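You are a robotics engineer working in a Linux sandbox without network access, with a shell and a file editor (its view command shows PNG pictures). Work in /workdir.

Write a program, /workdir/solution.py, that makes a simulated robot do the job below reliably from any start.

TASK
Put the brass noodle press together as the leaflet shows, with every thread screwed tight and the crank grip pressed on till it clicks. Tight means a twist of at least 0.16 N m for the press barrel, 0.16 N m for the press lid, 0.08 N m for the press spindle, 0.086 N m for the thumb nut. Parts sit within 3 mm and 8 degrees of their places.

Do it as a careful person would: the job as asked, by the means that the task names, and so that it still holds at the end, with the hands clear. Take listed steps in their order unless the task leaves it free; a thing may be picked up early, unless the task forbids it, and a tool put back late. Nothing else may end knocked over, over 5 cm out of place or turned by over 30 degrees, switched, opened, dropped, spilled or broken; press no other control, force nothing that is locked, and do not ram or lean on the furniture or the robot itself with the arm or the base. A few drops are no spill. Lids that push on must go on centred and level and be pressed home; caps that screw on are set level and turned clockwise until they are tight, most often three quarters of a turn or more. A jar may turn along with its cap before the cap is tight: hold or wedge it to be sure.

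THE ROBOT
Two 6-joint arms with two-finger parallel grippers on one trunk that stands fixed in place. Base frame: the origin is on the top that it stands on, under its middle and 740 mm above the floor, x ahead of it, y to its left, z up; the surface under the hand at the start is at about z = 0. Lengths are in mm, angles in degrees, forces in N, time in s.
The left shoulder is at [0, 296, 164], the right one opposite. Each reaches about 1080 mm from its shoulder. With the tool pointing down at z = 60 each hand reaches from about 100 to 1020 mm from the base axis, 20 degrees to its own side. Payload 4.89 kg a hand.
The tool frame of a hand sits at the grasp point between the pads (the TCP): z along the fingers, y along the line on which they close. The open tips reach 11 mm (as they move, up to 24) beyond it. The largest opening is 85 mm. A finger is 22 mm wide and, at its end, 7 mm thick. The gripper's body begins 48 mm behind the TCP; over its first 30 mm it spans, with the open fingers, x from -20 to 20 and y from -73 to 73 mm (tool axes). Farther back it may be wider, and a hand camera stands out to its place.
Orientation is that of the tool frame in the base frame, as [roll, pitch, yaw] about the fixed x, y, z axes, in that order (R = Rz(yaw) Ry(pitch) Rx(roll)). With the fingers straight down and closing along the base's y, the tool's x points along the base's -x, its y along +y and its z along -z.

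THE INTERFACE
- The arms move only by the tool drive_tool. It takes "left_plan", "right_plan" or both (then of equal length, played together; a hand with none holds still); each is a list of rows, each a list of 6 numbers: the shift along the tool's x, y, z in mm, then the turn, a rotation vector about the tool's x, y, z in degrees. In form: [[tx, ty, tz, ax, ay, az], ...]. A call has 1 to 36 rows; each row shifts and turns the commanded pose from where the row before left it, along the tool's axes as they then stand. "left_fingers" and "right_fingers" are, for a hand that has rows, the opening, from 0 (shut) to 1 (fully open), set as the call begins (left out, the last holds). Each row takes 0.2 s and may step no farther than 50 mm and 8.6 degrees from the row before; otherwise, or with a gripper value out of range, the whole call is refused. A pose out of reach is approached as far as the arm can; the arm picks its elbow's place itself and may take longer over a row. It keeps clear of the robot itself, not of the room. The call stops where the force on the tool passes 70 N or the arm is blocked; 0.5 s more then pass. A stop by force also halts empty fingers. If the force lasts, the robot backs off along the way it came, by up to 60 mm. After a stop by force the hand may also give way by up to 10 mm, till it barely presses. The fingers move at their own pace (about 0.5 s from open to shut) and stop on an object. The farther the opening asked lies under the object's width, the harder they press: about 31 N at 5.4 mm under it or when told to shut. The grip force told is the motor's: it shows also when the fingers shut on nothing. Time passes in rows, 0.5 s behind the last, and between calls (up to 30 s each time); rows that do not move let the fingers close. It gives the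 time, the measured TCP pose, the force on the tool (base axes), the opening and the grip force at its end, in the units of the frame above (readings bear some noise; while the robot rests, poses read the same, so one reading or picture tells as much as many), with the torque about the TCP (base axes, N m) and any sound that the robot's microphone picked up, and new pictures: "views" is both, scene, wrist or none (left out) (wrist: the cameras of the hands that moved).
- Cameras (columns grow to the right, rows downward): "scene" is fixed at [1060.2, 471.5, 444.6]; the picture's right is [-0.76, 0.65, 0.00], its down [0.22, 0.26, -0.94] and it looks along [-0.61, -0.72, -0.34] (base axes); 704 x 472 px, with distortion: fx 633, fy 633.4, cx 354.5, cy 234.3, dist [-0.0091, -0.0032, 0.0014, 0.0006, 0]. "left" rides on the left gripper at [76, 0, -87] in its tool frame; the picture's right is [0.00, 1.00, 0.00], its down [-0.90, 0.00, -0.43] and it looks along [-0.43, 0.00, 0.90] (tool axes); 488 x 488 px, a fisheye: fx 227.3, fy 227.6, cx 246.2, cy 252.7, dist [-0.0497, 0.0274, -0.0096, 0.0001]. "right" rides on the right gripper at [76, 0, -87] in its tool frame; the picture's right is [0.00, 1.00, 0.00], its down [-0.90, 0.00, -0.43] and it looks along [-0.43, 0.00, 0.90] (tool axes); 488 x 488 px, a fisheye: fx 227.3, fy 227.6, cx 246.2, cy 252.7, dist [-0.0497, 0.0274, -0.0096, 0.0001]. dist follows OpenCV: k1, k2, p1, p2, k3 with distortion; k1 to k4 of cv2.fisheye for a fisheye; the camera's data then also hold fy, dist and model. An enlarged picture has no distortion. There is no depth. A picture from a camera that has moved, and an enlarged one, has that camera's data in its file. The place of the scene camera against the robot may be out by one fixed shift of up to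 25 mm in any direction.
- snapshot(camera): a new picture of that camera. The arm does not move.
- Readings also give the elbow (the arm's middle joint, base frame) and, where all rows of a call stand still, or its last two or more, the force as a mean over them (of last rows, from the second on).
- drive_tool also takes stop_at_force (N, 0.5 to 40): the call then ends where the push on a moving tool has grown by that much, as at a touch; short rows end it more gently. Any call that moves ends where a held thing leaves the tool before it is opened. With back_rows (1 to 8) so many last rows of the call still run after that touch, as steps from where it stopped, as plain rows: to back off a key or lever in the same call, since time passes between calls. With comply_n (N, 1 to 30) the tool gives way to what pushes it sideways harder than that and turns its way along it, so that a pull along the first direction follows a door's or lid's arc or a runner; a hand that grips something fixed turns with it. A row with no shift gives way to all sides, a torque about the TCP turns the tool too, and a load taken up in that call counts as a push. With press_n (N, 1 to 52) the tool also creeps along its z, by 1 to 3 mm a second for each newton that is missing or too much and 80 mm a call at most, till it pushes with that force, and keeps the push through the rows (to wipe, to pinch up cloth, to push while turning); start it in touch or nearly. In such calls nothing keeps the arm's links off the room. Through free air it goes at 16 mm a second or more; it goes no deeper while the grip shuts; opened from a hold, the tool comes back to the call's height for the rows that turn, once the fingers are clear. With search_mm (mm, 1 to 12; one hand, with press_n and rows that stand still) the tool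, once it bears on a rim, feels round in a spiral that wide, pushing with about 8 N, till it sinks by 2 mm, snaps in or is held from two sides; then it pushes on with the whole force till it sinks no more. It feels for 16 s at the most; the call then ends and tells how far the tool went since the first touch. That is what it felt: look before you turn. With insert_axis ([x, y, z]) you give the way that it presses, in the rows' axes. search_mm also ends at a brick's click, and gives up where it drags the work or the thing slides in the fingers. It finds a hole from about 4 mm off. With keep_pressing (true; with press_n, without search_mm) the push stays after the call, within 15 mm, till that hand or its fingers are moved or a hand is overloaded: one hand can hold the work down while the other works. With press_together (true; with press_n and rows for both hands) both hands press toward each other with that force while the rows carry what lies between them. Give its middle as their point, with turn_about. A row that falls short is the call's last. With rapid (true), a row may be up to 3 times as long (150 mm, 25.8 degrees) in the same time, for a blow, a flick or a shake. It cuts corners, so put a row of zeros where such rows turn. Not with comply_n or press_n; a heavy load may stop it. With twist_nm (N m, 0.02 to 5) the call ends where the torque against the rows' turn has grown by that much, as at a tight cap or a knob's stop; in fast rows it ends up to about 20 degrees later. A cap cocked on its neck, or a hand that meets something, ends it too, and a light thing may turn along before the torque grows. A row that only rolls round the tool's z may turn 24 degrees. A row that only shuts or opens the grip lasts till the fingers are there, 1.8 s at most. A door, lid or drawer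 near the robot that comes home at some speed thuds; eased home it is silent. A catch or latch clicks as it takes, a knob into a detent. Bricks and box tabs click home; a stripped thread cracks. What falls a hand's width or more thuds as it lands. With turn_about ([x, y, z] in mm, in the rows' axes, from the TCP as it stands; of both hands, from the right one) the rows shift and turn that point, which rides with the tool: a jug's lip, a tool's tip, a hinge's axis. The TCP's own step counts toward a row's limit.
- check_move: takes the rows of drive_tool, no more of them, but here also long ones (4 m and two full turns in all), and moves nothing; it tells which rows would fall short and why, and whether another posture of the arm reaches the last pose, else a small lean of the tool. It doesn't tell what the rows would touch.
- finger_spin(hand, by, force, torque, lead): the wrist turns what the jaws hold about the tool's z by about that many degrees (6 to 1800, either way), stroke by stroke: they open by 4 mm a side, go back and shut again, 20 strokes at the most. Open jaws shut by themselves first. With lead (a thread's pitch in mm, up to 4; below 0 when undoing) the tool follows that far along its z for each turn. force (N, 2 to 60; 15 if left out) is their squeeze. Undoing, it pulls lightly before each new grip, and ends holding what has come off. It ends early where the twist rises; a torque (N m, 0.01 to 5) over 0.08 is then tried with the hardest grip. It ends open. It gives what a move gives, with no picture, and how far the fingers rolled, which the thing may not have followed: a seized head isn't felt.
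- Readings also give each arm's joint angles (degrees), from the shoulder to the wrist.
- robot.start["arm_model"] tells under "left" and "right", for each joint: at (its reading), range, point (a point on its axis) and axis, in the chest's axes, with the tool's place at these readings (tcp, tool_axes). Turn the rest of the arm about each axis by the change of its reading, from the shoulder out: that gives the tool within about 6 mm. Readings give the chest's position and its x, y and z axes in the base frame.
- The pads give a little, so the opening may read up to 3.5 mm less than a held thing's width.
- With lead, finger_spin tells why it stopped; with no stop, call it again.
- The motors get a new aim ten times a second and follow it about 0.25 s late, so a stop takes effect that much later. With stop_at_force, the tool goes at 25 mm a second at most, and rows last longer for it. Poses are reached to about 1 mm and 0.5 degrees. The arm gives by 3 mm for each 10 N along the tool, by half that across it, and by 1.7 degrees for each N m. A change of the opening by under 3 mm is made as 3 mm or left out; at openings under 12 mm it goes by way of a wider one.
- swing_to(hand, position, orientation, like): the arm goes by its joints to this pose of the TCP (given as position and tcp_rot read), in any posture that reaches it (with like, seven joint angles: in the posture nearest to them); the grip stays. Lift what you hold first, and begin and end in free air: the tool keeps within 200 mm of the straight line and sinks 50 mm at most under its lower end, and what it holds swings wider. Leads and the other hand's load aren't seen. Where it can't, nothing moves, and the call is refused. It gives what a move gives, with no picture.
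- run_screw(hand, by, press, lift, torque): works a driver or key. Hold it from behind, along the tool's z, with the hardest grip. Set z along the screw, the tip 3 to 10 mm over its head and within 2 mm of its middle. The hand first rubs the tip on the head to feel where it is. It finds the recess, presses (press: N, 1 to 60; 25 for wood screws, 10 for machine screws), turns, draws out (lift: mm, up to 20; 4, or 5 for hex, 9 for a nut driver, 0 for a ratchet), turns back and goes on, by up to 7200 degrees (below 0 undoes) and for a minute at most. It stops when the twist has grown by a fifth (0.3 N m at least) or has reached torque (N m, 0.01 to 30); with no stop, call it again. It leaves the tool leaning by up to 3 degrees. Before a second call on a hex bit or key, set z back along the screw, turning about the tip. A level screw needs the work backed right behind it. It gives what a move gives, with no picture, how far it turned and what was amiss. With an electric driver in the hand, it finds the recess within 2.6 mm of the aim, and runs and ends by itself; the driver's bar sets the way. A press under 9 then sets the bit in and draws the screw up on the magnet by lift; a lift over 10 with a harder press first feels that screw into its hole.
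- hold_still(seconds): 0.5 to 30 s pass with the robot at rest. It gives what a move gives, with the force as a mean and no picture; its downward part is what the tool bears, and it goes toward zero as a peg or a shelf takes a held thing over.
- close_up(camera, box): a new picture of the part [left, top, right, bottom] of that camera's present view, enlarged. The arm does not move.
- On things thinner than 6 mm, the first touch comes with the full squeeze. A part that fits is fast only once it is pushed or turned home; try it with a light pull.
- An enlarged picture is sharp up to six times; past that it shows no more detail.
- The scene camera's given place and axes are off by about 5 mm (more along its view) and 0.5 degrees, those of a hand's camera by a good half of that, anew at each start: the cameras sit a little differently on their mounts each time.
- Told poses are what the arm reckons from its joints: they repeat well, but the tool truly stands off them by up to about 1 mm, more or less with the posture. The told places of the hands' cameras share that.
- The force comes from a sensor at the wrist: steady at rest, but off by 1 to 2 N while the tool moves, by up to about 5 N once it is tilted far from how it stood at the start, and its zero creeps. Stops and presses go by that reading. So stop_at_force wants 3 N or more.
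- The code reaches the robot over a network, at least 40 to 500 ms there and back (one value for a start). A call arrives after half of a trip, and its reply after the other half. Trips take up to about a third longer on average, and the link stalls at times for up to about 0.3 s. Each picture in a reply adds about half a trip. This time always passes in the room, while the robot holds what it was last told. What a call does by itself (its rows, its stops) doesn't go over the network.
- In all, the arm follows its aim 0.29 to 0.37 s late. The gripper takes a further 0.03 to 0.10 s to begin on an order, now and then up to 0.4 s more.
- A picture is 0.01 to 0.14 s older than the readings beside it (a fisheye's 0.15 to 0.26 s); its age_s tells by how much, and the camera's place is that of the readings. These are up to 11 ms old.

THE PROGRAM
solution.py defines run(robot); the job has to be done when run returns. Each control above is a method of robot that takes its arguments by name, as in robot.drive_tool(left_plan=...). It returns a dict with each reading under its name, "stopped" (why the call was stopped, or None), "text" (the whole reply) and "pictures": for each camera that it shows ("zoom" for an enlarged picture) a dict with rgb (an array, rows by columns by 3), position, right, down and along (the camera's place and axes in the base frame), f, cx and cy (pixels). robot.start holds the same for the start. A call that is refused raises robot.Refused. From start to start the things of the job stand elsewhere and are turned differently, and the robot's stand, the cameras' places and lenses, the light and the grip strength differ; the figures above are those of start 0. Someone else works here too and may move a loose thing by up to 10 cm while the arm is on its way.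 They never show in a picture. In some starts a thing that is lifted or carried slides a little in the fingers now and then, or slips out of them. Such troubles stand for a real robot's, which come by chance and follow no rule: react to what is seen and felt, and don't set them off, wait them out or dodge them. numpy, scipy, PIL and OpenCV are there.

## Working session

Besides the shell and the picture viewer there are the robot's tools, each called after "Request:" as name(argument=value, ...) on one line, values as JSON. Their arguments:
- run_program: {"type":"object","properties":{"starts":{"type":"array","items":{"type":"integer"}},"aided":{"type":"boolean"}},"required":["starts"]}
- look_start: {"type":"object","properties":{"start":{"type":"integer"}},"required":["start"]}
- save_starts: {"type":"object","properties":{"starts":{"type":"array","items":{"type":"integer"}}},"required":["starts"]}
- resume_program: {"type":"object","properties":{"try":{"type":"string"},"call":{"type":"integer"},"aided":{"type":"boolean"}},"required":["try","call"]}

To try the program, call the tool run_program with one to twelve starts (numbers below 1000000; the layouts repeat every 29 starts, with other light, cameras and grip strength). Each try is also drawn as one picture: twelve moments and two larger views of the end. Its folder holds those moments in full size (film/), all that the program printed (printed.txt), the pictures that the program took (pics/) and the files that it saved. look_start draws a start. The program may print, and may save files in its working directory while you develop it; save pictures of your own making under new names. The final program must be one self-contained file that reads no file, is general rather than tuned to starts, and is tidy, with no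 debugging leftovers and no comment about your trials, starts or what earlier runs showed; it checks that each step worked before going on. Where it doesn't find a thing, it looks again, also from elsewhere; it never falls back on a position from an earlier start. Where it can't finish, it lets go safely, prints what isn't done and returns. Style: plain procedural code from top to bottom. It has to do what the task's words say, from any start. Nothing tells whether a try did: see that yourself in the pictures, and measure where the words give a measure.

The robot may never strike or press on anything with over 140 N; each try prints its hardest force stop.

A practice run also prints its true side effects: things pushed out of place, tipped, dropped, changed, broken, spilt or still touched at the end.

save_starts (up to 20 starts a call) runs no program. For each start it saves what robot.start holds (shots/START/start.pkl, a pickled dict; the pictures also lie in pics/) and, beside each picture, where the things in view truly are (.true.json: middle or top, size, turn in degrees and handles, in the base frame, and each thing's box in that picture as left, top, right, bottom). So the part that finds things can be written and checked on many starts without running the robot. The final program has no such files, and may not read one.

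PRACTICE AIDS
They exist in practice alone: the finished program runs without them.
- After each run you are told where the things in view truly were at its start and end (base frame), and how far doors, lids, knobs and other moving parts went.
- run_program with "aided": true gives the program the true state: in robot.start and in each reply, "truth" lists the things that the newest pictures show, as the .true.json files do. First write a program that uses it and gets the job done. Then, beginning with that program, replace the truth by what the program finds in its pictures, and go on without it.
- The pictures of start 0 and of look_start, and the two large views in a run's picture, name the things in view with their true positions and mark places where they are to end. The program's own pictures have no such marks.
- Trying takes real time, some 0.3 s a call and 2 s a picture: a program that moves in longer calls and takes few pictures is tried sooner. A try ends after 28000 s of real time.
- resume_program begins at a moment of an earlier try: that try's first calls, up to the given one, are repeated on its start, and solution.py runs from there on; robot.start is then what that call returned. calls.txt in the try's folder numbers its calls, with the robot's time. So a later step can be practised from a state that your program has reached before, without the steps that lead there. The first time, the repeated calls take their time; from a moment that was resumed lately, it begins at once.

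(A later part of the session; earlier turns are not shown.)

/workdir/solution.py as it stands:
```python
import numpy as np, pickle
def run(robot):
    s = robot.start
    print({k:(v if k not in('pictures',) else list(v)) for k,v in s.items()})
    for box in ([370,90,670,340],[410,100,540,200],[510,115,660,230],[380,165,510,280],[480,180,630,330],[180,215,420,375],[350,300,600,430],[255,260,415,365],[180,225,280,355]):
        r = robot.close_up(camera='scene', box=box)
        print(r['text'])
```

View /workdir/tmp/m0.jpg

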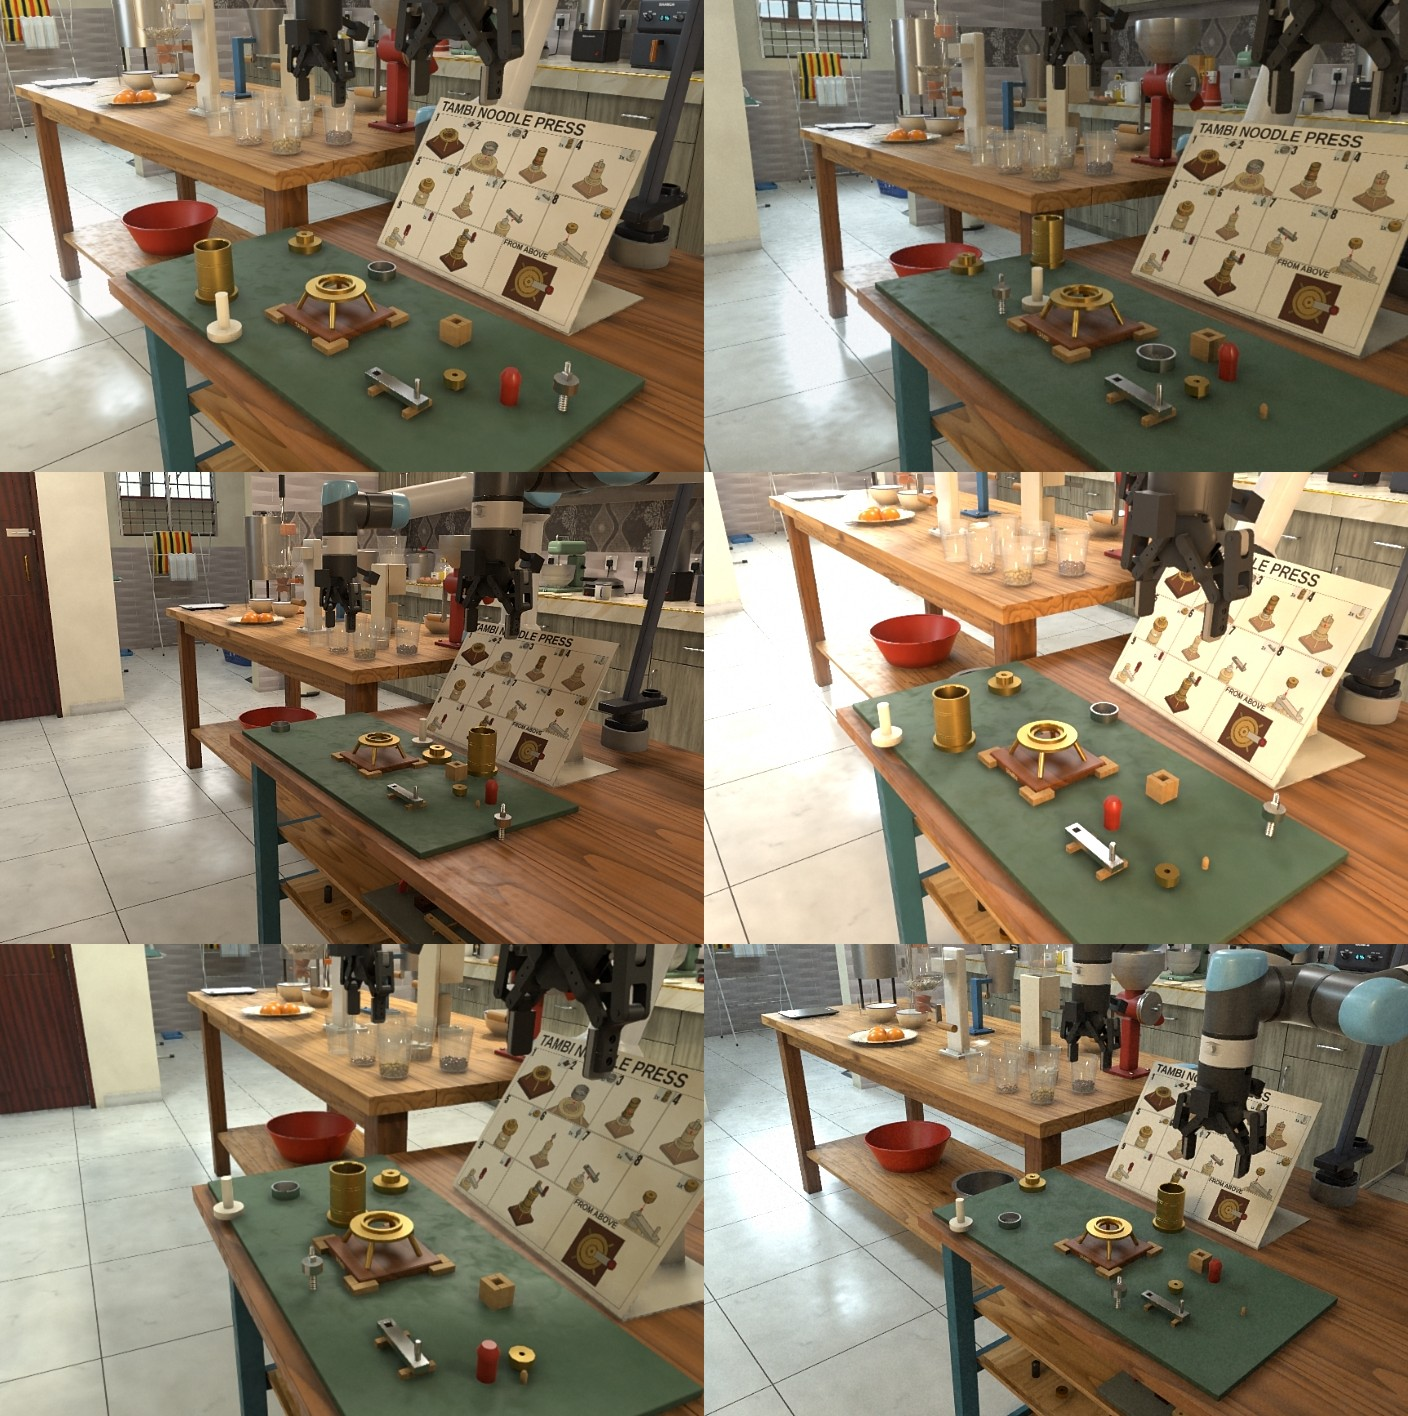

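View /workdir/tmp/m6.jpg

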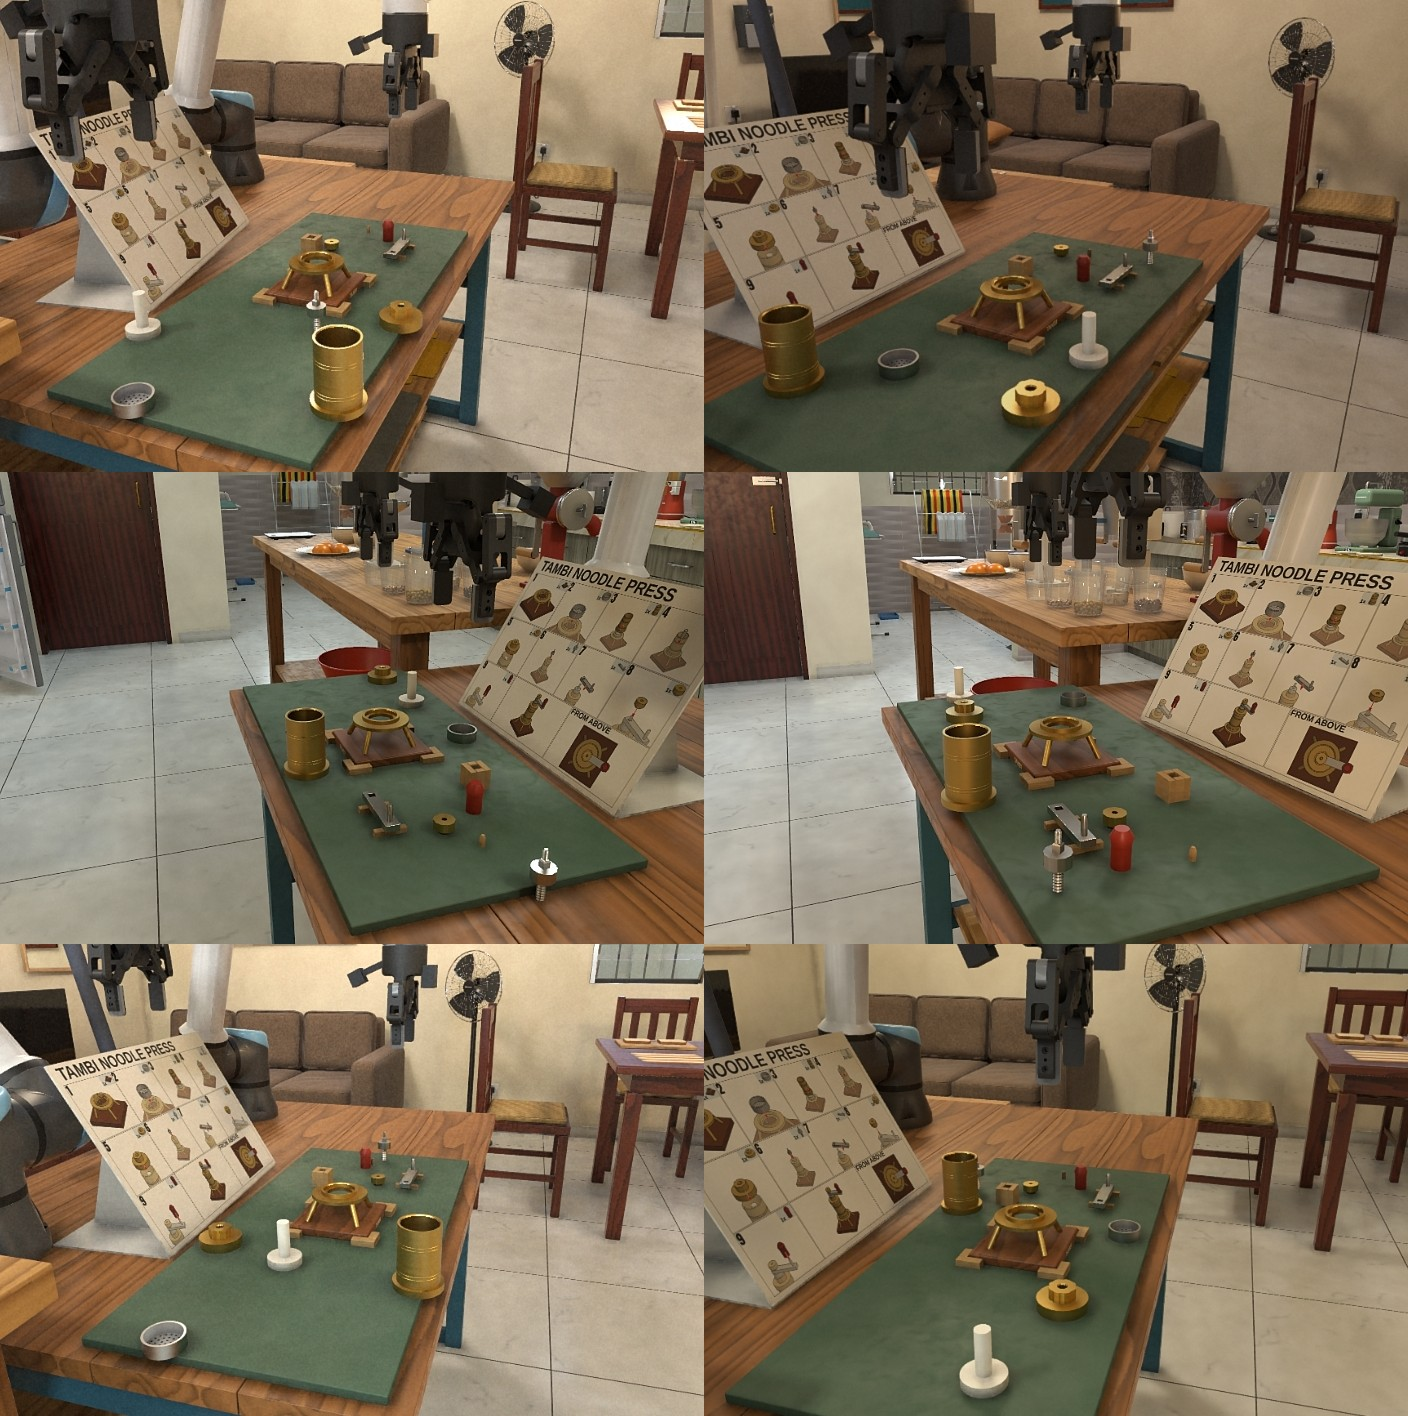

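View /workdir/tmp/m12.jpg

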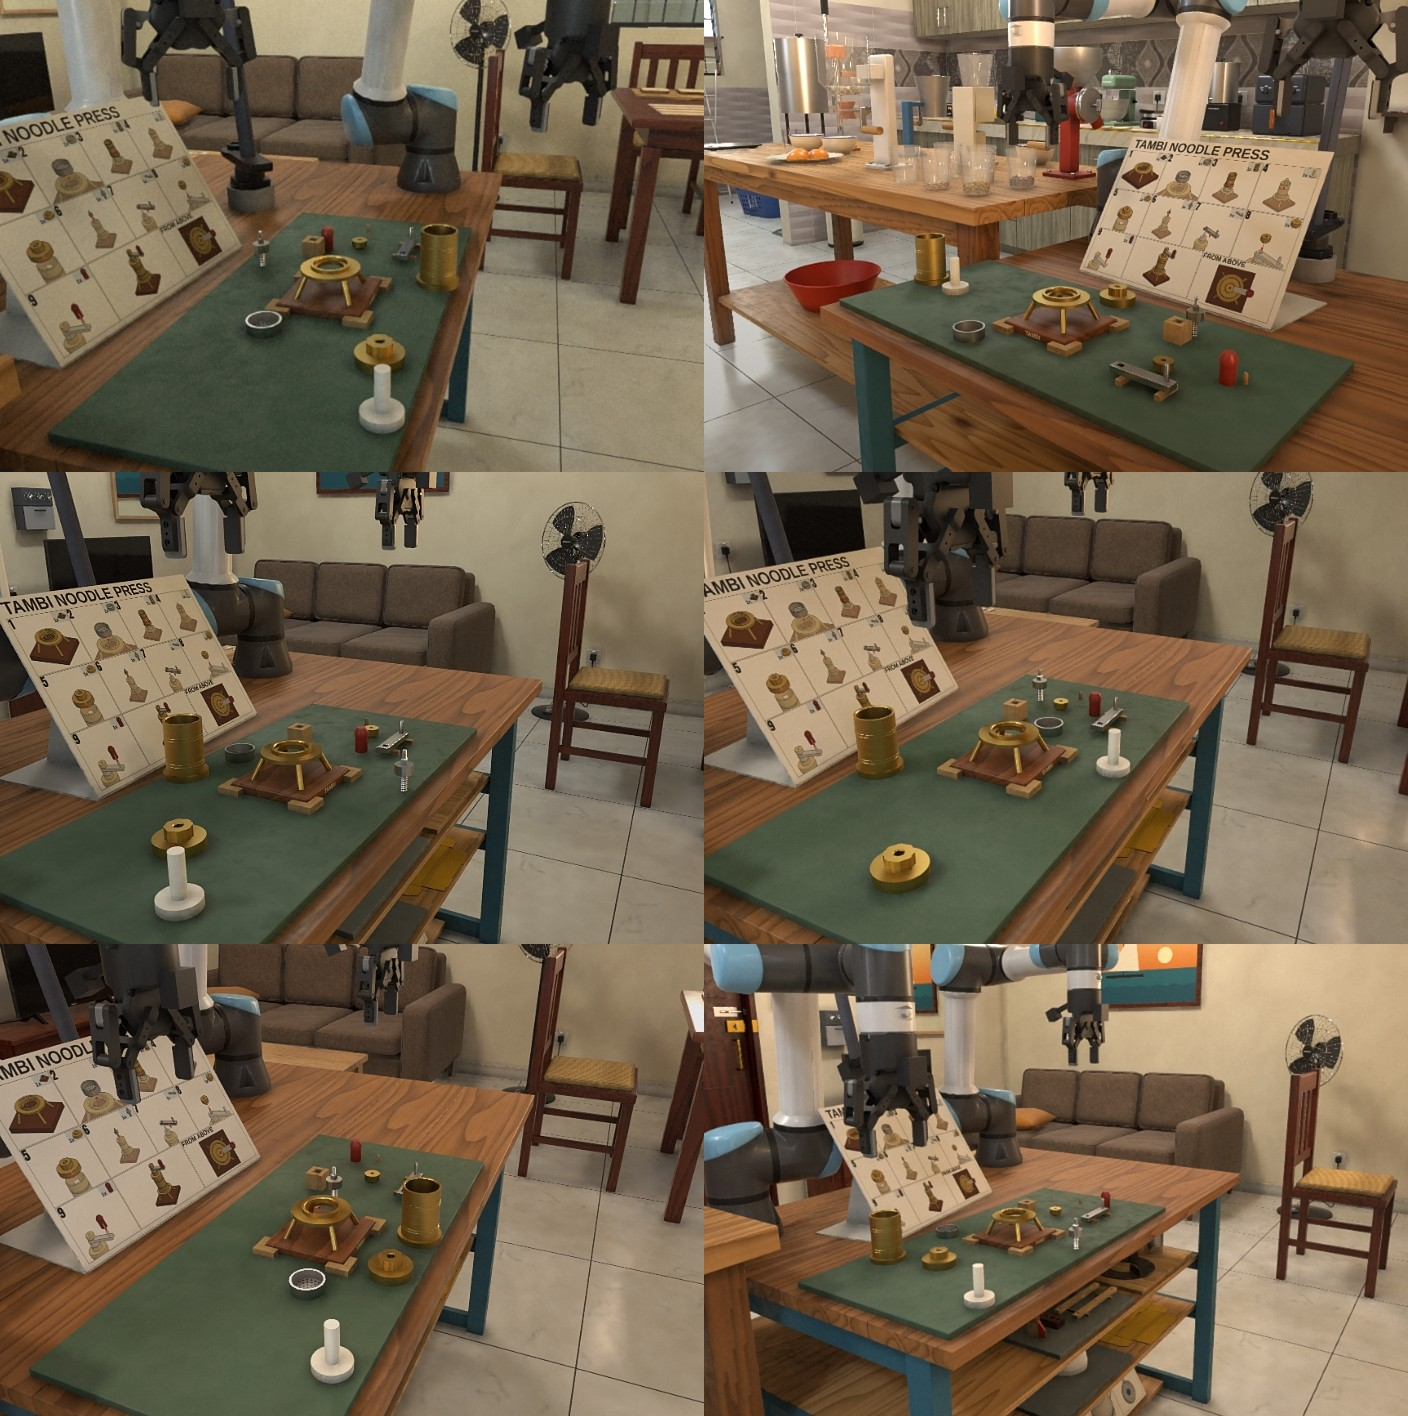

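```bash
cd /workdir; mkdir -p dev; cat > dev/base.py <<'EOF'
import numpy as np, cv2, pickle, time
from scipy.spatial.transform import Rotation as Rot

S = {}
def note(r):
    S.update({k: v for k, v in r.items() if k != 'pictures'})
    return r
def pose(hand):
    return np.array(S[hand + '_position'], float), Rot.from_euler('xyz', S[hand + '_tcp_rot'], degrees=True).as_matrix()
def down(yaw=0.0):
    return Rot.from_euler('xyz', [180, 0, 180 + yaw], degrees=True).as_matrix()
def rows_between(p0, R0, p1, R1, step=40.0, turn=8.0):
    rv = Rot.from_matrix(R0.T @ R1).as_rotvec()
    n = int(max(1, np.ceil(np.linalg.norm(p1 - p0) / step), np.ceil(np.degrees(np.linalg.norm(rv)) / turn)))
    rows = []
    for i in range(n):
        R = R0 @ Rot.from_rotvec(rv * i / n).as_matrix()
        rows.append([float(v) for v in np.r_[R.T @ (p1 - p0) / n, np.degrees(rv) / n]])
    return rows
def drive(robot, hand, rows, fingers=None, **kw):
    for i in range(0, len(rows), 36):
        a = {hand + '_plan': rows[i:i + 36]}
        if fingers is not None: a[hand + '_fingers'] = float(fingers)
        r = note(robot.drive_tool(**a, **kw))
        if r['stopped']: break
    return r
def move(robot, hand, p, R=None, step=40.0, turn=8.0, **kw):
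    p0, R0 = pose(hand)
    return drive(robot, hand, rows_between(p0, R0, np.array(p, float), R0 if R is None else R, step, turn), **kw)
def brief(tag, r, hand):
    print(tag, 't', r['t'], 'p', r[hand + '_position'], 'rot', r[hand + '_tcp_rot'], 'F', r[hand + '_wrist_force'], 'T', r[hand + '_wrist_torque'], 'w', r[hand + '_width'], 'gf', r[hand + '_gripper_force'], 'stop', r['stopped'])
    extra = [l for l in r['text'].split('\n') if not l.startswith(('t:', 'left_', 'right_', 'chest'))]
    if extra: print('     ', extra)
def truth(name):
    for t in S['truth']:
        if name in t['name']: return t
def fish_px(cam, P):
    d = np.asarray(P, float) - np.array(cam['position'])
    x, y, z = d @ np.array(cam['right']), d @ np.array(cam['down']), d @ np.array(cam['along'])
    rr = np.hypot(x, y) + 1e-9
    th = np.arctan2(rr, z)
    k = cam['dist']
    td = th * (1 + k[0] * th**2 + k[1] * th**4 + k[2] * th**6 + k[3] * th**8)
    return np.array([cam['cx'] + cam['f'] * td * x / rr, cam['cy'] + cam['fy'] * td * y / rr]).T
EOF
cat > dev/e1.py <<'EOF'
def run(robot):
    note(robot.start)
    T = {t['name']: t for t in S['truth']}
    r = move(robot, 'left', [500, 400, 350], down())
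    print(r['text']); print(r.keys())
    log = []
    for name in ['noodle die', 'press lid', 'press barrel', 'press piston', 'press stand', 'press crank', 'thumb nut', 'crank grip', 'press spindle']:
        c = np.array(T[name]['centre']); top = T[name]['foot_top_z'][1]
        p, R = pose('right')
        move(robot, 'right', [p[0], p[1], 170])
        move(robot, 'right', [c[0], c[1], 170], down())
        r = move(robot, 'right', [c[0], c[1], top + 35], down())
        brief(name, r, 'right')
        r = note(robot.hold_still(seconds=0.5))
        brief(name, r, 'right')
        r = robot.snapshot(camera='right')
        cam = r['pictures']['right']
        u, v = fish_px(cam, c)
        half = max(41, 227 * 0.75 * max(T[name]['size']) / np.linalg.norm(c - cam['position']))
        z = robot.close_up(camera='right', box=[int(u - half), int(v - half), int(u + half), int(v + half)])
        print(z['text'], {k: v for k, v in z['pictures']['zoom'].items() if k != 'rgb'}, z['pictures']['zoom']['rgb'].shape, u, v, half)
        print({k: v for k, v in cam.items() if k != 'rgb'})
EOF
cat dev/base.py dev/e1.py > solution.py
```

```text
(no output)
```

Request:
run_program(starts=[0], aided=true)

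```text
start 0: the program ran to its end; ended at 55 s after 55 calls; force stops 0; side effects: none; picture: runs/004_start0/film.png
truly, at the start (base frame, mm): noodle die middle [415.0, -226.0, 20.0], turned -76.0 degrees; press piston middle [708.0, -222.0, 42.0], turned -47.0 degrees; press crank middle [635.0, 31.0, 36.0], turned 90.0 degrees; press barrel middle [657.0, -334.0, 55.0], turned 30.0 degrees; press lid middle [436.0, -407.0, 26.0], turned -44.0 degrees; press spindle middle [513.0, 168.0, 42.0], turned -100.0 degrees; thumb nut middle [569.0, 61.0, 20.0], turned -164.0 degrees; crank grip middle [545.0, 120.0, 32.0], turned 90.0 degrees; press stand middle [565.0, -160.0, 40.0], turned 90.0 degrees; tambi press leaflet middle [235.0, -130.0, 133.0], turned 86.0 degrees; tambi press work board middle [555.0, -160.0, 20.0], turned 90.0 degrees; maize cup middle [280.0, -680.0, 168.0], turned -90.0 degrees
truly, at the end (base frame, mm): noodle die middle [415.0, -226.0, 20.0], turned -76.0 degrees; press piston middle [708.0, -222.0, 42.0], turned -47.0 degrees; press crank middle [635.0, 31.0, 36.0], turned 90.0 degrees; press barrel middle [657.0, -334.0, 55.0], turned 30.0 degrees; press lid middle [436.0, -407.0, 26.0], turned -44.0 degrees; press spindle middle [513.0, 168.0, 42.0], turned -100.0 degrees; thumb nut middle [569.0, 61.0, 20.0], turned -164.0 degrees; crank grip middle [545.0, 120.0, 32.0], turned 90.0 degrees; press stand middle [565.0, -160.0, 40.0], turned 90.0 degrees; tambi press work board middle [555.0, -160.0, 20.0], turned 90.0 degrees; tambi press leaflet middle [235.0, -130.0, 133.0], turned 86.0 degrees
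9]), 'f': 1298.3, 'cx': 257.4, 'cy': 127.5, 'age_s': 0.188} (488, 488, 3) 244.23917233940517 272.9292854759876 41
{'position': array([493.5,  62.5, 148.6]), 'right': array([ 8.0e-04,  1.0e+00, -1.2e-03]), 'down': array([ 9.039e-01, -1.000e-04,  4.277e-01]), 'along': array([ 0.4277, -0.0014, -0.9039]), 'f': 227.3, 'cx': 246.2, 'cy': 252.7, 'fy': 227.6, 'dist': array([-0.0497,  0.0274, -0.0096,  0.0001]), 'model': 'fisheye', 'age_s': 0.188}
crank grip t 48.0 p [544.6, 120.0, 86.9] rot [-180.0, 0.0, 180.0] F [0.1, 0.1, 0.2] T [0.0, 0.01, -0.01] w 85.0 gf 0.1 stop None
      ["right joints allow a turn about the tool's z of: [130.0, -210.0]"]
crank grip t 49.1 p [544.5, 120.0, 87.1] rot [-180.0, 0.0, 180.0] F [-0.3, 0.1, 0.6] T [-0.01, -0.04, 0.01] w 85.0 gf 0.0 stop None
5.54 times; it has an f, cx and cy of its own {'position': array([468.3, 120.5, 172.7]), 'right': array([4.e-04, 1.e+00, 8.e-04]), 'down': array([ 9.023e-01, -7.000e-04,  4.313e-01]), 'along': array([ 4.313e-01,  5.000e-04, -9.023e-01]), 'f': 1258.4, 'cx': 253.9, 'cy': 174.5, 'age_s': 0.178} (488, 488, 3) 245.36381067379293 264.95310759876156 42.483762266659824
{'position': array([468.2, 120.5, 172.7]), 'right': array([3.e-04, 1.e+00, 8.e-04]), 'down': array([ 9.023e-01, -7.000e-04,  4.312e-01]), 'along': array([ 4.312e-01,  5.000e-04, -9.023e-01]), 'f': 227.3, 'cx': 246.2, 'cy': 252.7, 'fy': 227.6, 'dist': array([-0.0497,  0.0274, -0.0096,  0.0001]), 'model': 'fisheye', 'age_s': 0.201}
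press spindle t 53.3 p [513.4, 168.2, 107.5] rot [-179.9, 0.0, 180.0] F [0.3, 0.3, 0.1] T [-0.02, 0.06, 0.01] w 85.0 gf 0.0 stop None
      ["right joints allow a turn about the tool's z of: [130.0, -210.0]"]
press spindle t 54.4 p [513.4, 168.3, 107.7] rot [-179.9, 0.1, 180.0] F [0.2, 0.3, -0.1] T [-0.02, 0.03, 0.0] w 85.0 gf 0.2 stop None
3.80 times; it has an f, cx and cy of its own {'position': array([437.6, 168.8, 193.2]), 'right': array([ 3.0e-04,  1.0e+00, -1.1e-03]), 'down': array([9.021e-01, 2.000e-04, 4.316e-01]), 'along': array([ 0.4316, -0.0012, -0.9021]), 'f': 864.2, 'cx': 251.0, 'cy': 232.0, 'age_s': 0.201} (488, 488, 3) 245.37794410846627 256.4182647071287 60.458352423788774
{'position': array([437.6, 168.8, 193.2]), 'right': array([ 3.0e-04,  1.0e+00, -1.1e-03]), 'down': array([9.021e-01, 2.000e-04, 4.316e-01]), 'along': array([ 0.4316, -0.0012, -0.9021]), 'f': 227.3, 'cx': 246.2, 'cy': 252.7, 'fy': 227.6, 'dist': array([-0.0497,  0.0274, -0.0096,  0.0001]), 'model': 'fisheye', 'age_s': 0.187}
```

```bash
cd /workdir; cut -c1-260 runs/004_start0/printed.txt | grep -v "^{" | head -70; ls runs/004_start0/pics; python3 - <<'EOF'
import cv2, glob, numpy as np
fs=sorted(glob.glob('runs/004_start0/pics/*zoom.png'))
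ims=[cv2.resize(cv2.imread(f),(488,488)) for f in fs]
cv2.imwrite('tmp/a.png', np.vstack([np.hstack(ims[i:i+3]) for i in (0,3,6)]))
EOF
```

```text
t: 2.8
left_position: [499.6, 399.2, 350.3]
left_tcp_rot: [-179.8, 0.1, -180.0]
left_wrist_force: [0.4, -1.1, 0.1]
left_wrist_torque: [0.16, 0.04, 0.01]
left_width: 85.0
left_gripper_force: 0.1
left_joint angles: [-15.1, -9.9, 0.0, 98.5, 88.6, 89.8, -15.1]
left_elbow: [-8.8, 394.1, 583.0]
right_position: [432.5, -357.6, 288.1]
right_tcp_rot: [180.0, 0.0, 180.0]
right_wrist_force: [0.1, 0.0, 0.0]
right_wrist_torque: [0.0, 0.0, 0.0]
right_width: 85.0
right_gripper_force: 0.1
right_joint angles: [-11.3, -18.9, 0.0, 114.1, 95.3, 90.0, -11.2]
right_elbow: [-72.9, -386.0, 565.8]
left joints allow a turn about the tool's z of: [160.0, -190.0]
chest position: [-0.0, 0.0, 163.9]
chest axes: [[1.0, 0.0001, 0.0], [-0.0001, 1.0, 0.0], [0.0, 0.0, 1.0]]
dict_keys(['stopped', 'text', 't', 'left_position', 'left_tcp_rot', 'left_wrist_force', 'left_wrist_torque', 'left_width', 'left_gripper_force', 'left_joint angles', 'left_elbow', 'right_position', 'right_tcp_rot', 'right_wrist_force', 'right_wrist_torque', 'r
noodle die t 7.3 p [415.2, -225.7, 63.3] rot [-180.0, -0.1, -180.0] F [0.2, 0.1, -0.1] T [-0.01, 0.0, 0.01] w 85.0 gf 0.1 stop None
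      ["right joints allow a turn about the tool's z of: [160.0, -180.0]"]
noodle die t 8.4 p [415.1, -225.6, 63.2] rot [-180.0, 0.0, -180.0] F [0.1, 0.2, -0.1] T [-0.03, 0.02, 0.0] w 85.0 gf 0.0 stop None
4.42 times; it has an f, cx and cy of its own {'position': array([ 339.2, -224.9,  148.7]), 'right': array([1.2e-03, 1.0e+00, 9.0e-04]), 'down': array([ 0.9022, -0.0014,  0.4312]), 'along': array([ 4.312e-01,  3.000e-04, -9.022e-01]), 'f': 1003.9, 'cx': 254.6,
press lid t 13.6 p [436.2, -407.3, 75.3] rot [-180.0, 0.0, -180.0] F [-0.5, 0.1, -0.1] T [-0.01, -0.07, -0.01] w 85.0 gf 0.0 stop None
      ["right joints allow a turn about the tool's z of: [190.0, -150.0]"]
press lid t 14.7 p [436.2, -407.3, 75.4] rot [-180.0, 0.0, -180.0] F [-0.6, 0.0, 0.0] T [-0.01, -0.07, 0.0] w 85.0 gf 0.0 stop None
3.40 times; it has an f, cx and cy of its own {'position': array([ 360.4, -406.8,  160.9]), 'right': array([1.1e-03, 1.0e+00, 9.0e-04]), 'down': array([ 0.9021, -0.0013,  0.4316]), 'along': array([ 4.316e-01,  4.000e-04, -9.021e-01]), 'f': 772.1, 'cx': 248.7, 
press barrel t 19.6 p [657.5, -334.0, 132.8] rot [-180.0, 0.0, 180.0] F [-0.3, -0.2, -0.1] T [0.04, -0.04, 0.01] w 85.0 gf 0.1 stop None
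      ["right joints allow a turn about the tool's z of: [180.0, -170.0]"]
press barrel t 20.7 p [657.5, -334.1, 132.8] rot [-180.0, 0.0, 180.0] F [-0.8, -0.3, -0.2] T [0.05, -0.1, 0.0] w 85.0 gf 0.0 stop None
2.74 times; it has an f, cx and cy of its own {'position': array([ 581.5, -333.5,  218.2]), 'right': array([1.4e-03, 1.0e+00, 9.0e-04]), 'down': array([ 0.9022, -0.0016,  0.4312]), 'along': array([ 4.312e-01,  2.000e-04, -9.022e-01]), 'f': 622.5, 'cx': 247.9, 
press piston t 24.9 p [708.1, -222.3, 108.1] rot [-180.0, 0.0, 180.0] F [-0.3, -0.4, -0.4] T [0.07, -0.04, 0.01] w 85.0 gf 0.0 stop None
      ["right joints allow a turn about the tool's z of: [170.0, -180.0]"]
press piston t 26.0 p [708.0, -222.5, 108.2] rot [-180.0, 0.0, 180.0] F [0.0, -0.2, -0.1] T [0.03, 0.0, 0.0] w 85.0 gf 0.0 stop None
3.80 times; it has an f, cx and cy of its own {'position': array([ 632. , -221.8,  193.8]), 'right': array([0.0011, 1.    , 0.001 ]), 'down': array([ 0.9023, -0.0015,  0.4311]), 'along': array([ 4.311e-01,  4.000e-04, -9.023e-01]), 'f': 863.2, 'cx': 246.7, 'cy
press stand t 30.5 p [564.1, -159.9, 103.5] rot [-180.0, -0.2, -180.0] F [0.2, -0.2, -0.2] T [0.04, 0.02, 0.0] w 85.0 gf 0.1 stop None
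      ["right joints allow a turn about the tool's z of: [160.0, -180.0]"]
press stand t 31.7 p [564.1, -159.9, 103.6] rot [-180.0, -0.2, -180.0] F [0.0, -0.7, 0.1] T [0.13, 0.0, -0.01] w 85.0 gf 0.1 stop None
1.53 times; it has an f, cx and cy of its own {'position': array([ 488.6, -159.3,  189.7]), 'right': array([1.3e-03, 1.0e+00, 3.0e-04]), 'down': array([ 0.9038, -0.0013,  0.4281]), 'along': array([ 4.281e-01, -3.000e-04, -9.038e-01]), 'f': 348.7, 'cx': 248.3, 
press crank t 36.8 p [634.8, 30.7, 86.3] rot [179.7, 0.0, 180.0] F [0.2, 0.0, -0.5] T [0.02, 0.04, 0.0] w 85.0 gf 0.0 stop None
      ["right joints allow a turn about the tool's z of: [140.0, -200.0]"]
press crank t 37.9 p [634.7, 30.6, 86.3] rot [179.7, 0.0, 180.0] F [0.1, 0.0, -0.5] T [0.01, 0.03, 0.01] w 85.0 gf 0.2 stop None
2.22 times; it has an f, cx and cy of its own {'position': array([558.8,  30.9, 171.9]), 'right': array([0.0011, 1.    , 0.0055]), 'down': array([ 0.9025, -0.0033,  0.4306]), 'along': array([ 0.4306,  0.0044, -0.9025]), 'f': 505.7, 'cx': 247.4, 'cy': 201.7, 'a
thumb nut t 42.4 p [569.2, 61.8, 62.5] rot [-179.9, -0.2, -180.0] F [-1.0, 0.1, -1.2] T [-0.01, -0.13, 0.01] w 85.0 gf 0.0 stop None
      ["right joints allow a turn about the tool's z of: [140.0, -200.0]"]
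thumb nut t 43.5 p [569.3, 61.7, 62.5] rot [-179.9, -0.2, -180.0] F [-0.6, 0.2, -1.1] T [-0.01, -0.08, 0.02] w 85.0 gf 0.0 stop None
5.71 times; it has an f, cx and cy of its own {'position': array([493.5,  62.5, 148.6]), 'right': array([ 8.0e-04,  1.0e+00, -1.3e-03]), 'down': array([ 9.039e-01, -1.000e-04,  4.276e-01]), 'along': array([ 0.4276, -0.0015, -0.9039]), 'f': 1298.3, 'cx': 257.4,
crank grip t 48.0 p [544.6, 120.0, 86.9] rot [-180.0, 0.0, 180.0] F [0.1, 0.1, 0.2] T [0.0, 0.01, -0.01] w 85.0 gf 0.1 stop None
      ["right joints allow a turn about the tool's z of: [130.0, -210.0]"]
crank grip t 49.1 p [544.5, 120.0, 87.1] rot [-180.0, 0.0, 180.0] F [-0.3, 0.1, 0.6] T [-0.01, -0.04, 0.01] w 85.0 gf 0.0 stop None
5.54 times; it has an f, cx and cy of its own {'position': array([468.3, 120.5, 172.7]), 'right': array([4.e-04, 1.e+00, 8.e-04]), 'down': array([ 9.023e-01, -7.000e-04,  4.313e-01]), 'along': array([ 4.313e-01,  5.000e-04, -9.023e-01]), 'f': 1258.4, 'cx': 253
press spindle t 53.3 p [513.4, 168.2, 107.5] rot [-179.9, 0.0, 180.0] F [0.3, 0.3, 0.1] T [-0.02, 0.06, 0.01] w 85.0 gf 0.0 stop None
      ["right joints allow a turn about the tool's z of: [130.0, -210.0]"]
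press spindle t 54.4 p [513.4, 168.3, 107.7] rot [-179.9, 0.1, 180.0] F [0.2, 0.3, -0.1] T [-0.02, 0.03, 0.0] w 85.0 gf 0.2 stop None
3.80 times; it has an f, cx and cy of its own {'position': array([437.6, 168.8, 193.2]), 'right': array([ 3.0e-04,  1.0e+00, -1.1e-03]), 'down': array([9.021e-01, 2.000e-04, 4.316e-01]), 'along': array([ 0.4316, -0.0012, -0.9021]), 'f': 864.2, 'cx': 251.0, 'cy
000_left.json
000_left.png
000_right.json
000_right.png
000_scene.json
000_scene.png
007_right.json
007_right.png
008_zoom.json
008_zoom.png
014_right.json
014_right.png
015_zoom.json
015_zoom.png
021_right.json
021_right.png
022_zoom.json
022_zoom.png
028_right.json
028_right.png
029_zoom.json
029_zoom.png
035_right.json
035_right.png
036_zoom.json
036_zoom.png
042_right.json
042_right.png
043_zoom.json
043_zoom.png
049_right.json
049_right.png
050_zoom.json
050_zoom.png
056_right.json
056_right.png
057_zoom.json
057_zoom.png
063_right.json
063_right.png
064_zoom.json
064_zoom.png
```

View /workdir/tmp/a.png

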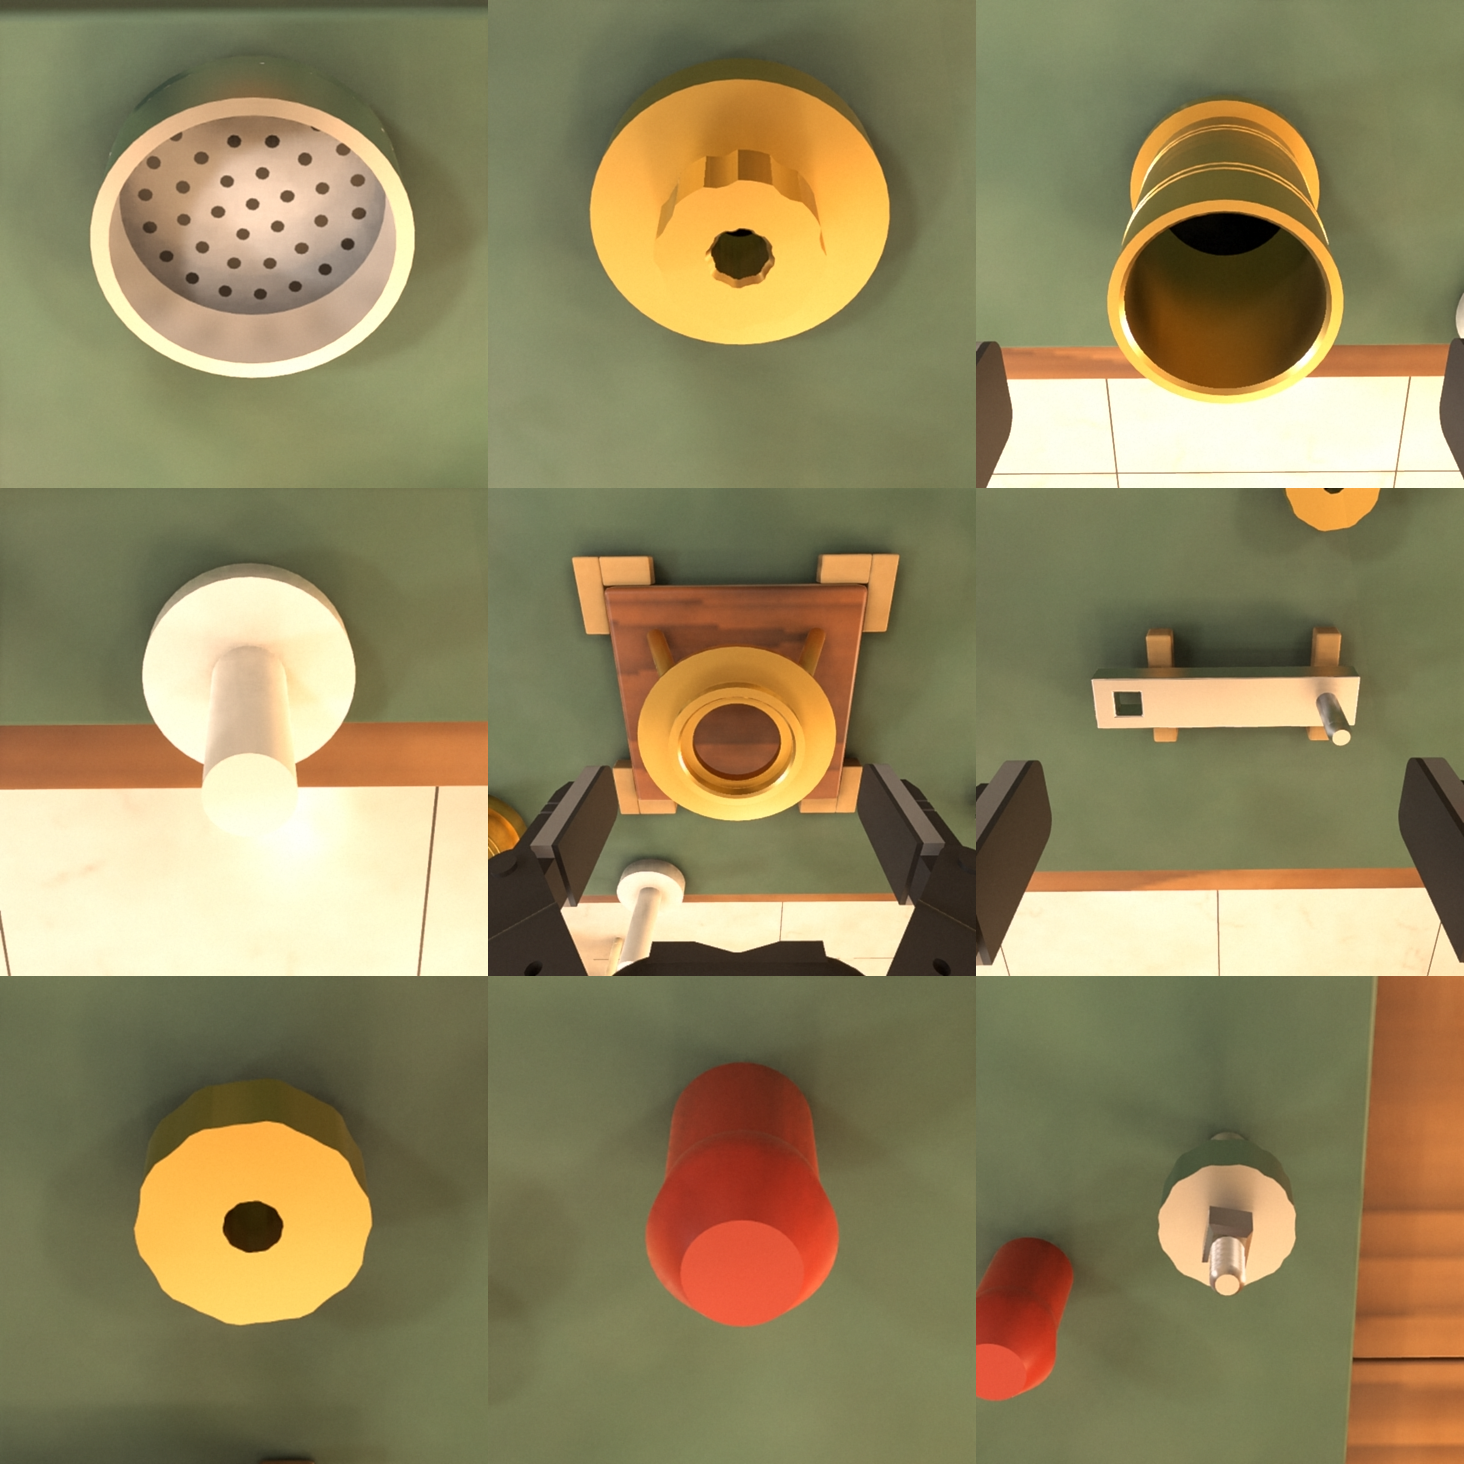

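```bash
cd /workdir; cat > dev/e2.py <<'EOF'
def zoom_at(robot, camname, cam, c, radius):
    u, v = fish_px(cam, c)
    half = max(41, 227 * radius / np.linalg.norm(c - cam['position']))
    return robot.close_up(camera=camname, box=[int(u - half), int(v - half), int(u + half), int(v + half)])
def run(robot):
    note(robot.start)
    T = {t['name']: t for t in S['truth']}
    r = move(robot, 'left', [560, 250, 350], down())
    RL = np.array([[0,0,1],[-1,0,0],[0,-1,0]], float).T
    r = note(robot.swing_to(hand='left', position=[560, 250, 220], orientation=list(Rot.from_matrix(RL).as_euler('xyz', degrees=True))))
    brief('swing', r, 'left'); print(r['left_joint angles'])
    move(robot, 'left', [560, 250, 220], RL)
    cam = robot.snapshot(camera='left')['pictures']['left']
    print(cam['position'])
    zc = cam['position'][2]
    for name, gz, w in [('noodle die', 34, 46), ('press lid', 46, 30), ('press barrel', 90, 54), ('press piston', 70, 15), ('thumb nut', 36, 26), ('crank grip', 52, 23), ('press spindle', 56, 26), ('press crank', 38, 18)]:
        c = np.array(T[name]['centre']); top = T[name]['foot_top_z'][1]
        R = down(90 if name == 'press crank' else 0)
        p, _ = pose('right')
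        move(robot, 'right', [p[0], p[1], 170])
        move(robot, 'right', [c[0], c[1], 170], R, fingers=min(1, (w + 20) / 85))
        move(robot, 'right', [c[0], c[1], top + 30], R)
        r = move(robot, 'right', [c[0], c[1], gz], R, stop_at_force=6)
        brief(name + ' down', r, 'right')
        r = drive(robot, 'right', [[0] * 6] * 4, fingers=0)
        brief(name + ' shut', r, 'right')
        pg, Rg = pose('right')
        r = move(robot, 'right', [c[0], c[1], 170], R)
        r = note(robot.hold_still(seconds=1))
        brief(name + ' up', r, 'right')
        for dz in (0, 90):
            r = move(robot, 'right', [560, 140, zc + gz - c[2] + dz], R)
            p, _ = pose('right')
            pc = p + (c - pg)
            print('shown at', pc, p)
            zoom_at(robot, 'left', cam, pc, 0.75 * max(T[name]['size']))
        camr = robot.snapshot(camera='right')['pictures']['right']
        zoom_at(robot, 'right', camr, pc, 0.75 * max(T[name]['size']))
        move(robot, 'right', [c[0], c[1], 170], R)
        move(robot, 'right', pg + [0, 0, 8], R)
        r = move(robot, 'right', pg + [0, 0, -2], R, stop_at_force=4)
        brief(name + ' back', r, 'right')
        drive(robot, 'right', [[0] * 6] * 4, fingers=min(1, (w + 20) / 85))
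    move(robot, 'right', pose('right')[0] + [0, 0, 100])
EOF
cat dev/base.py dev/e2.py > solution.py
```

```text
(no output)
```

Request:
run_program(starts=[0], aided=true)

```text
start 0: the program crashed; ended at 74 s after 49 calls; force stops 0; side effects: press barrel is still touched; picture: runs/005_start0/film.png
truly, at the start (base frame, mm): noodle die middle [415.0, -226.0, 20.0], turned -76.0 degrees; press piston middle [708.0, -222.0, 42.0], turned -47.0 degrees; press crank middle [635.0, 31.0, 36.0], turned 90.0 degrees; press barrel middle [657.0, -334.0, 55.0], turned 30.0 degrees; press lid middle [436.0, -407.0, 26.0], turned -44.0 degrees; press spindle middle [513.0, 168.0, 42.0], turned -100.0 degrees; thumb nut middle [569.0, 61.0, 20.0], turned -164.0 degrees; crank grip middle [545.0, 120.0, 32.0], turned 90.0 degrees; press stand middle [565.0, -160.0, 40.0], turned 90.0 degrees; tambi press leaflet middle [235.0, -130.0, 133.0], turned 86.0 degrees; tambi press work board middle [555.0, -160.0, 20.0], turned 90.0 degrees; maize cup middle [280.0, -680.0, 168.0], turned -90.0 degrees
truly, at the end (base frame, mm): noodle die middle [415.0, -226.0, 20.0], turned -76.0 degrees; press piston middle [708.0, -222.0, 42.0], turned -47.0 degrees; press crank middle [635.0, 32.0, 36.0], turned 90.0 degrees; press barrel middle [559.0, 140.0, 387.0], turned 30.0 degrees; press lid middle [450.0, -457.0, 26.0], turned -44.0 degrees; press spindle middle [513.0, 168.0, 42.0], turned -100.0 degrees; thumb nut middle [569.0, 61.0, 20.0], turned -164.0 degrees; crank grip middle [545.0, 120.0, 32.0], turned 90.0 degrees
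he tool got
      ["right joints allow a turn about the tool's z of: [190.0, -150.0]", "stopped in row 1 (right hand): the force on the tool changed by as much as was asked; the commanded pose now lies on the row's line, as far along as the tool got"]
press lid shut t 38.9 p [435.8, -406.7, 54.1] rot [-179.8, 0.1, 180.0] F [-0.1, -0.4, -0.5] T [0.07, -0.01, 0.01] w 0.0 gf 22.8 stop None
      ["right joints allow a turn about the tool's z of: [190.0, -150.0]"]
press lid up t 42.2 p [436.7, -406.9, 169.8] rot [-180.0, -0.1, -180.0] F [0.1, 0.6, -1.0] T [-0.07, 0.02, -0.01] w 0.0 gf 22.2 stop None
shown at [558.6 140.5 287.9] [558.4 140.8 316. ]
shown at [561.2 139.5 379.5] [561.  139.8 407.6]
press lid back t 55.0 p [435.8, -406.0, 51.9] rot [-179.8, 0.1, 180.0] F [-0.4, -0.1, -0.1] T [0.03, -0.06, 0.0] w 0.0 gf 21.8 stop None
      ["right joints allow a turn about the tool's z of: [190.0, -150.0]"]
press barrel down t 64.3 p [657.4, -334.3, 89.9] rot [-180.0, -0.1, -180.0] F [-0.5, 0.3, 0.3] T [-0.03, -0.07, 0.0] w 74.5 gf 0.1 stop None
      ["right joints allow a turn about the tool's z of: [180.0, -170.0]"]
press barrel shut t 66.1 p [656.9, -334.2, 90.3] rot [-179.7, 0.3, 179.9] F [0.5, -1.0, -0.1] T [-0.04, -0.13, -0.02] w 53.5 gf 31.1 stop None
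      ["right joints allow a turn about the tool's z of: [180.0, -170.0]"]
press barrel up t 69.0 p [658.1, -333.4, 169.2] rot [179.9, -0.3, -180.0] F [0.4, 0.2, -3.0] T [-0.02, 0.06, -0.01] w 53.5 gf 30.8 stop None
shown at [557.4 139.1 296.2] [557.3 138.9 331.5]
shown at [560.3 140.1 388. ] [560.2 139.9 423.3]
Traceback (most recent call last):
  File "solution.py", line 80, in run
    zoom_at(robot, 'left', cam, pc, 0.75 * max(T[name]['size']))
    ~~~~~~~^^^^^^^^^^^^^^^^^^^^^^^^^^^^^^^^^^^^^^^^^^^^^^^^^^^^^
  File "solution.py", line 48, in zoom_at
    return robot.close_up(camera=camname, box=[int(u - half), int(v - half), int(u + half), int(v + half)])
           ~~~~~~~~~~~~~~^^^^^^^^^^^^^^^^^^^^^^^^^^^^^^^^^^^^^^^^^^^^^^^^^^^^^^^^^^^^^^^^^^^^^^^^^^^^^^^^^^
Refused: -10 is not a number from 0 to 488
```

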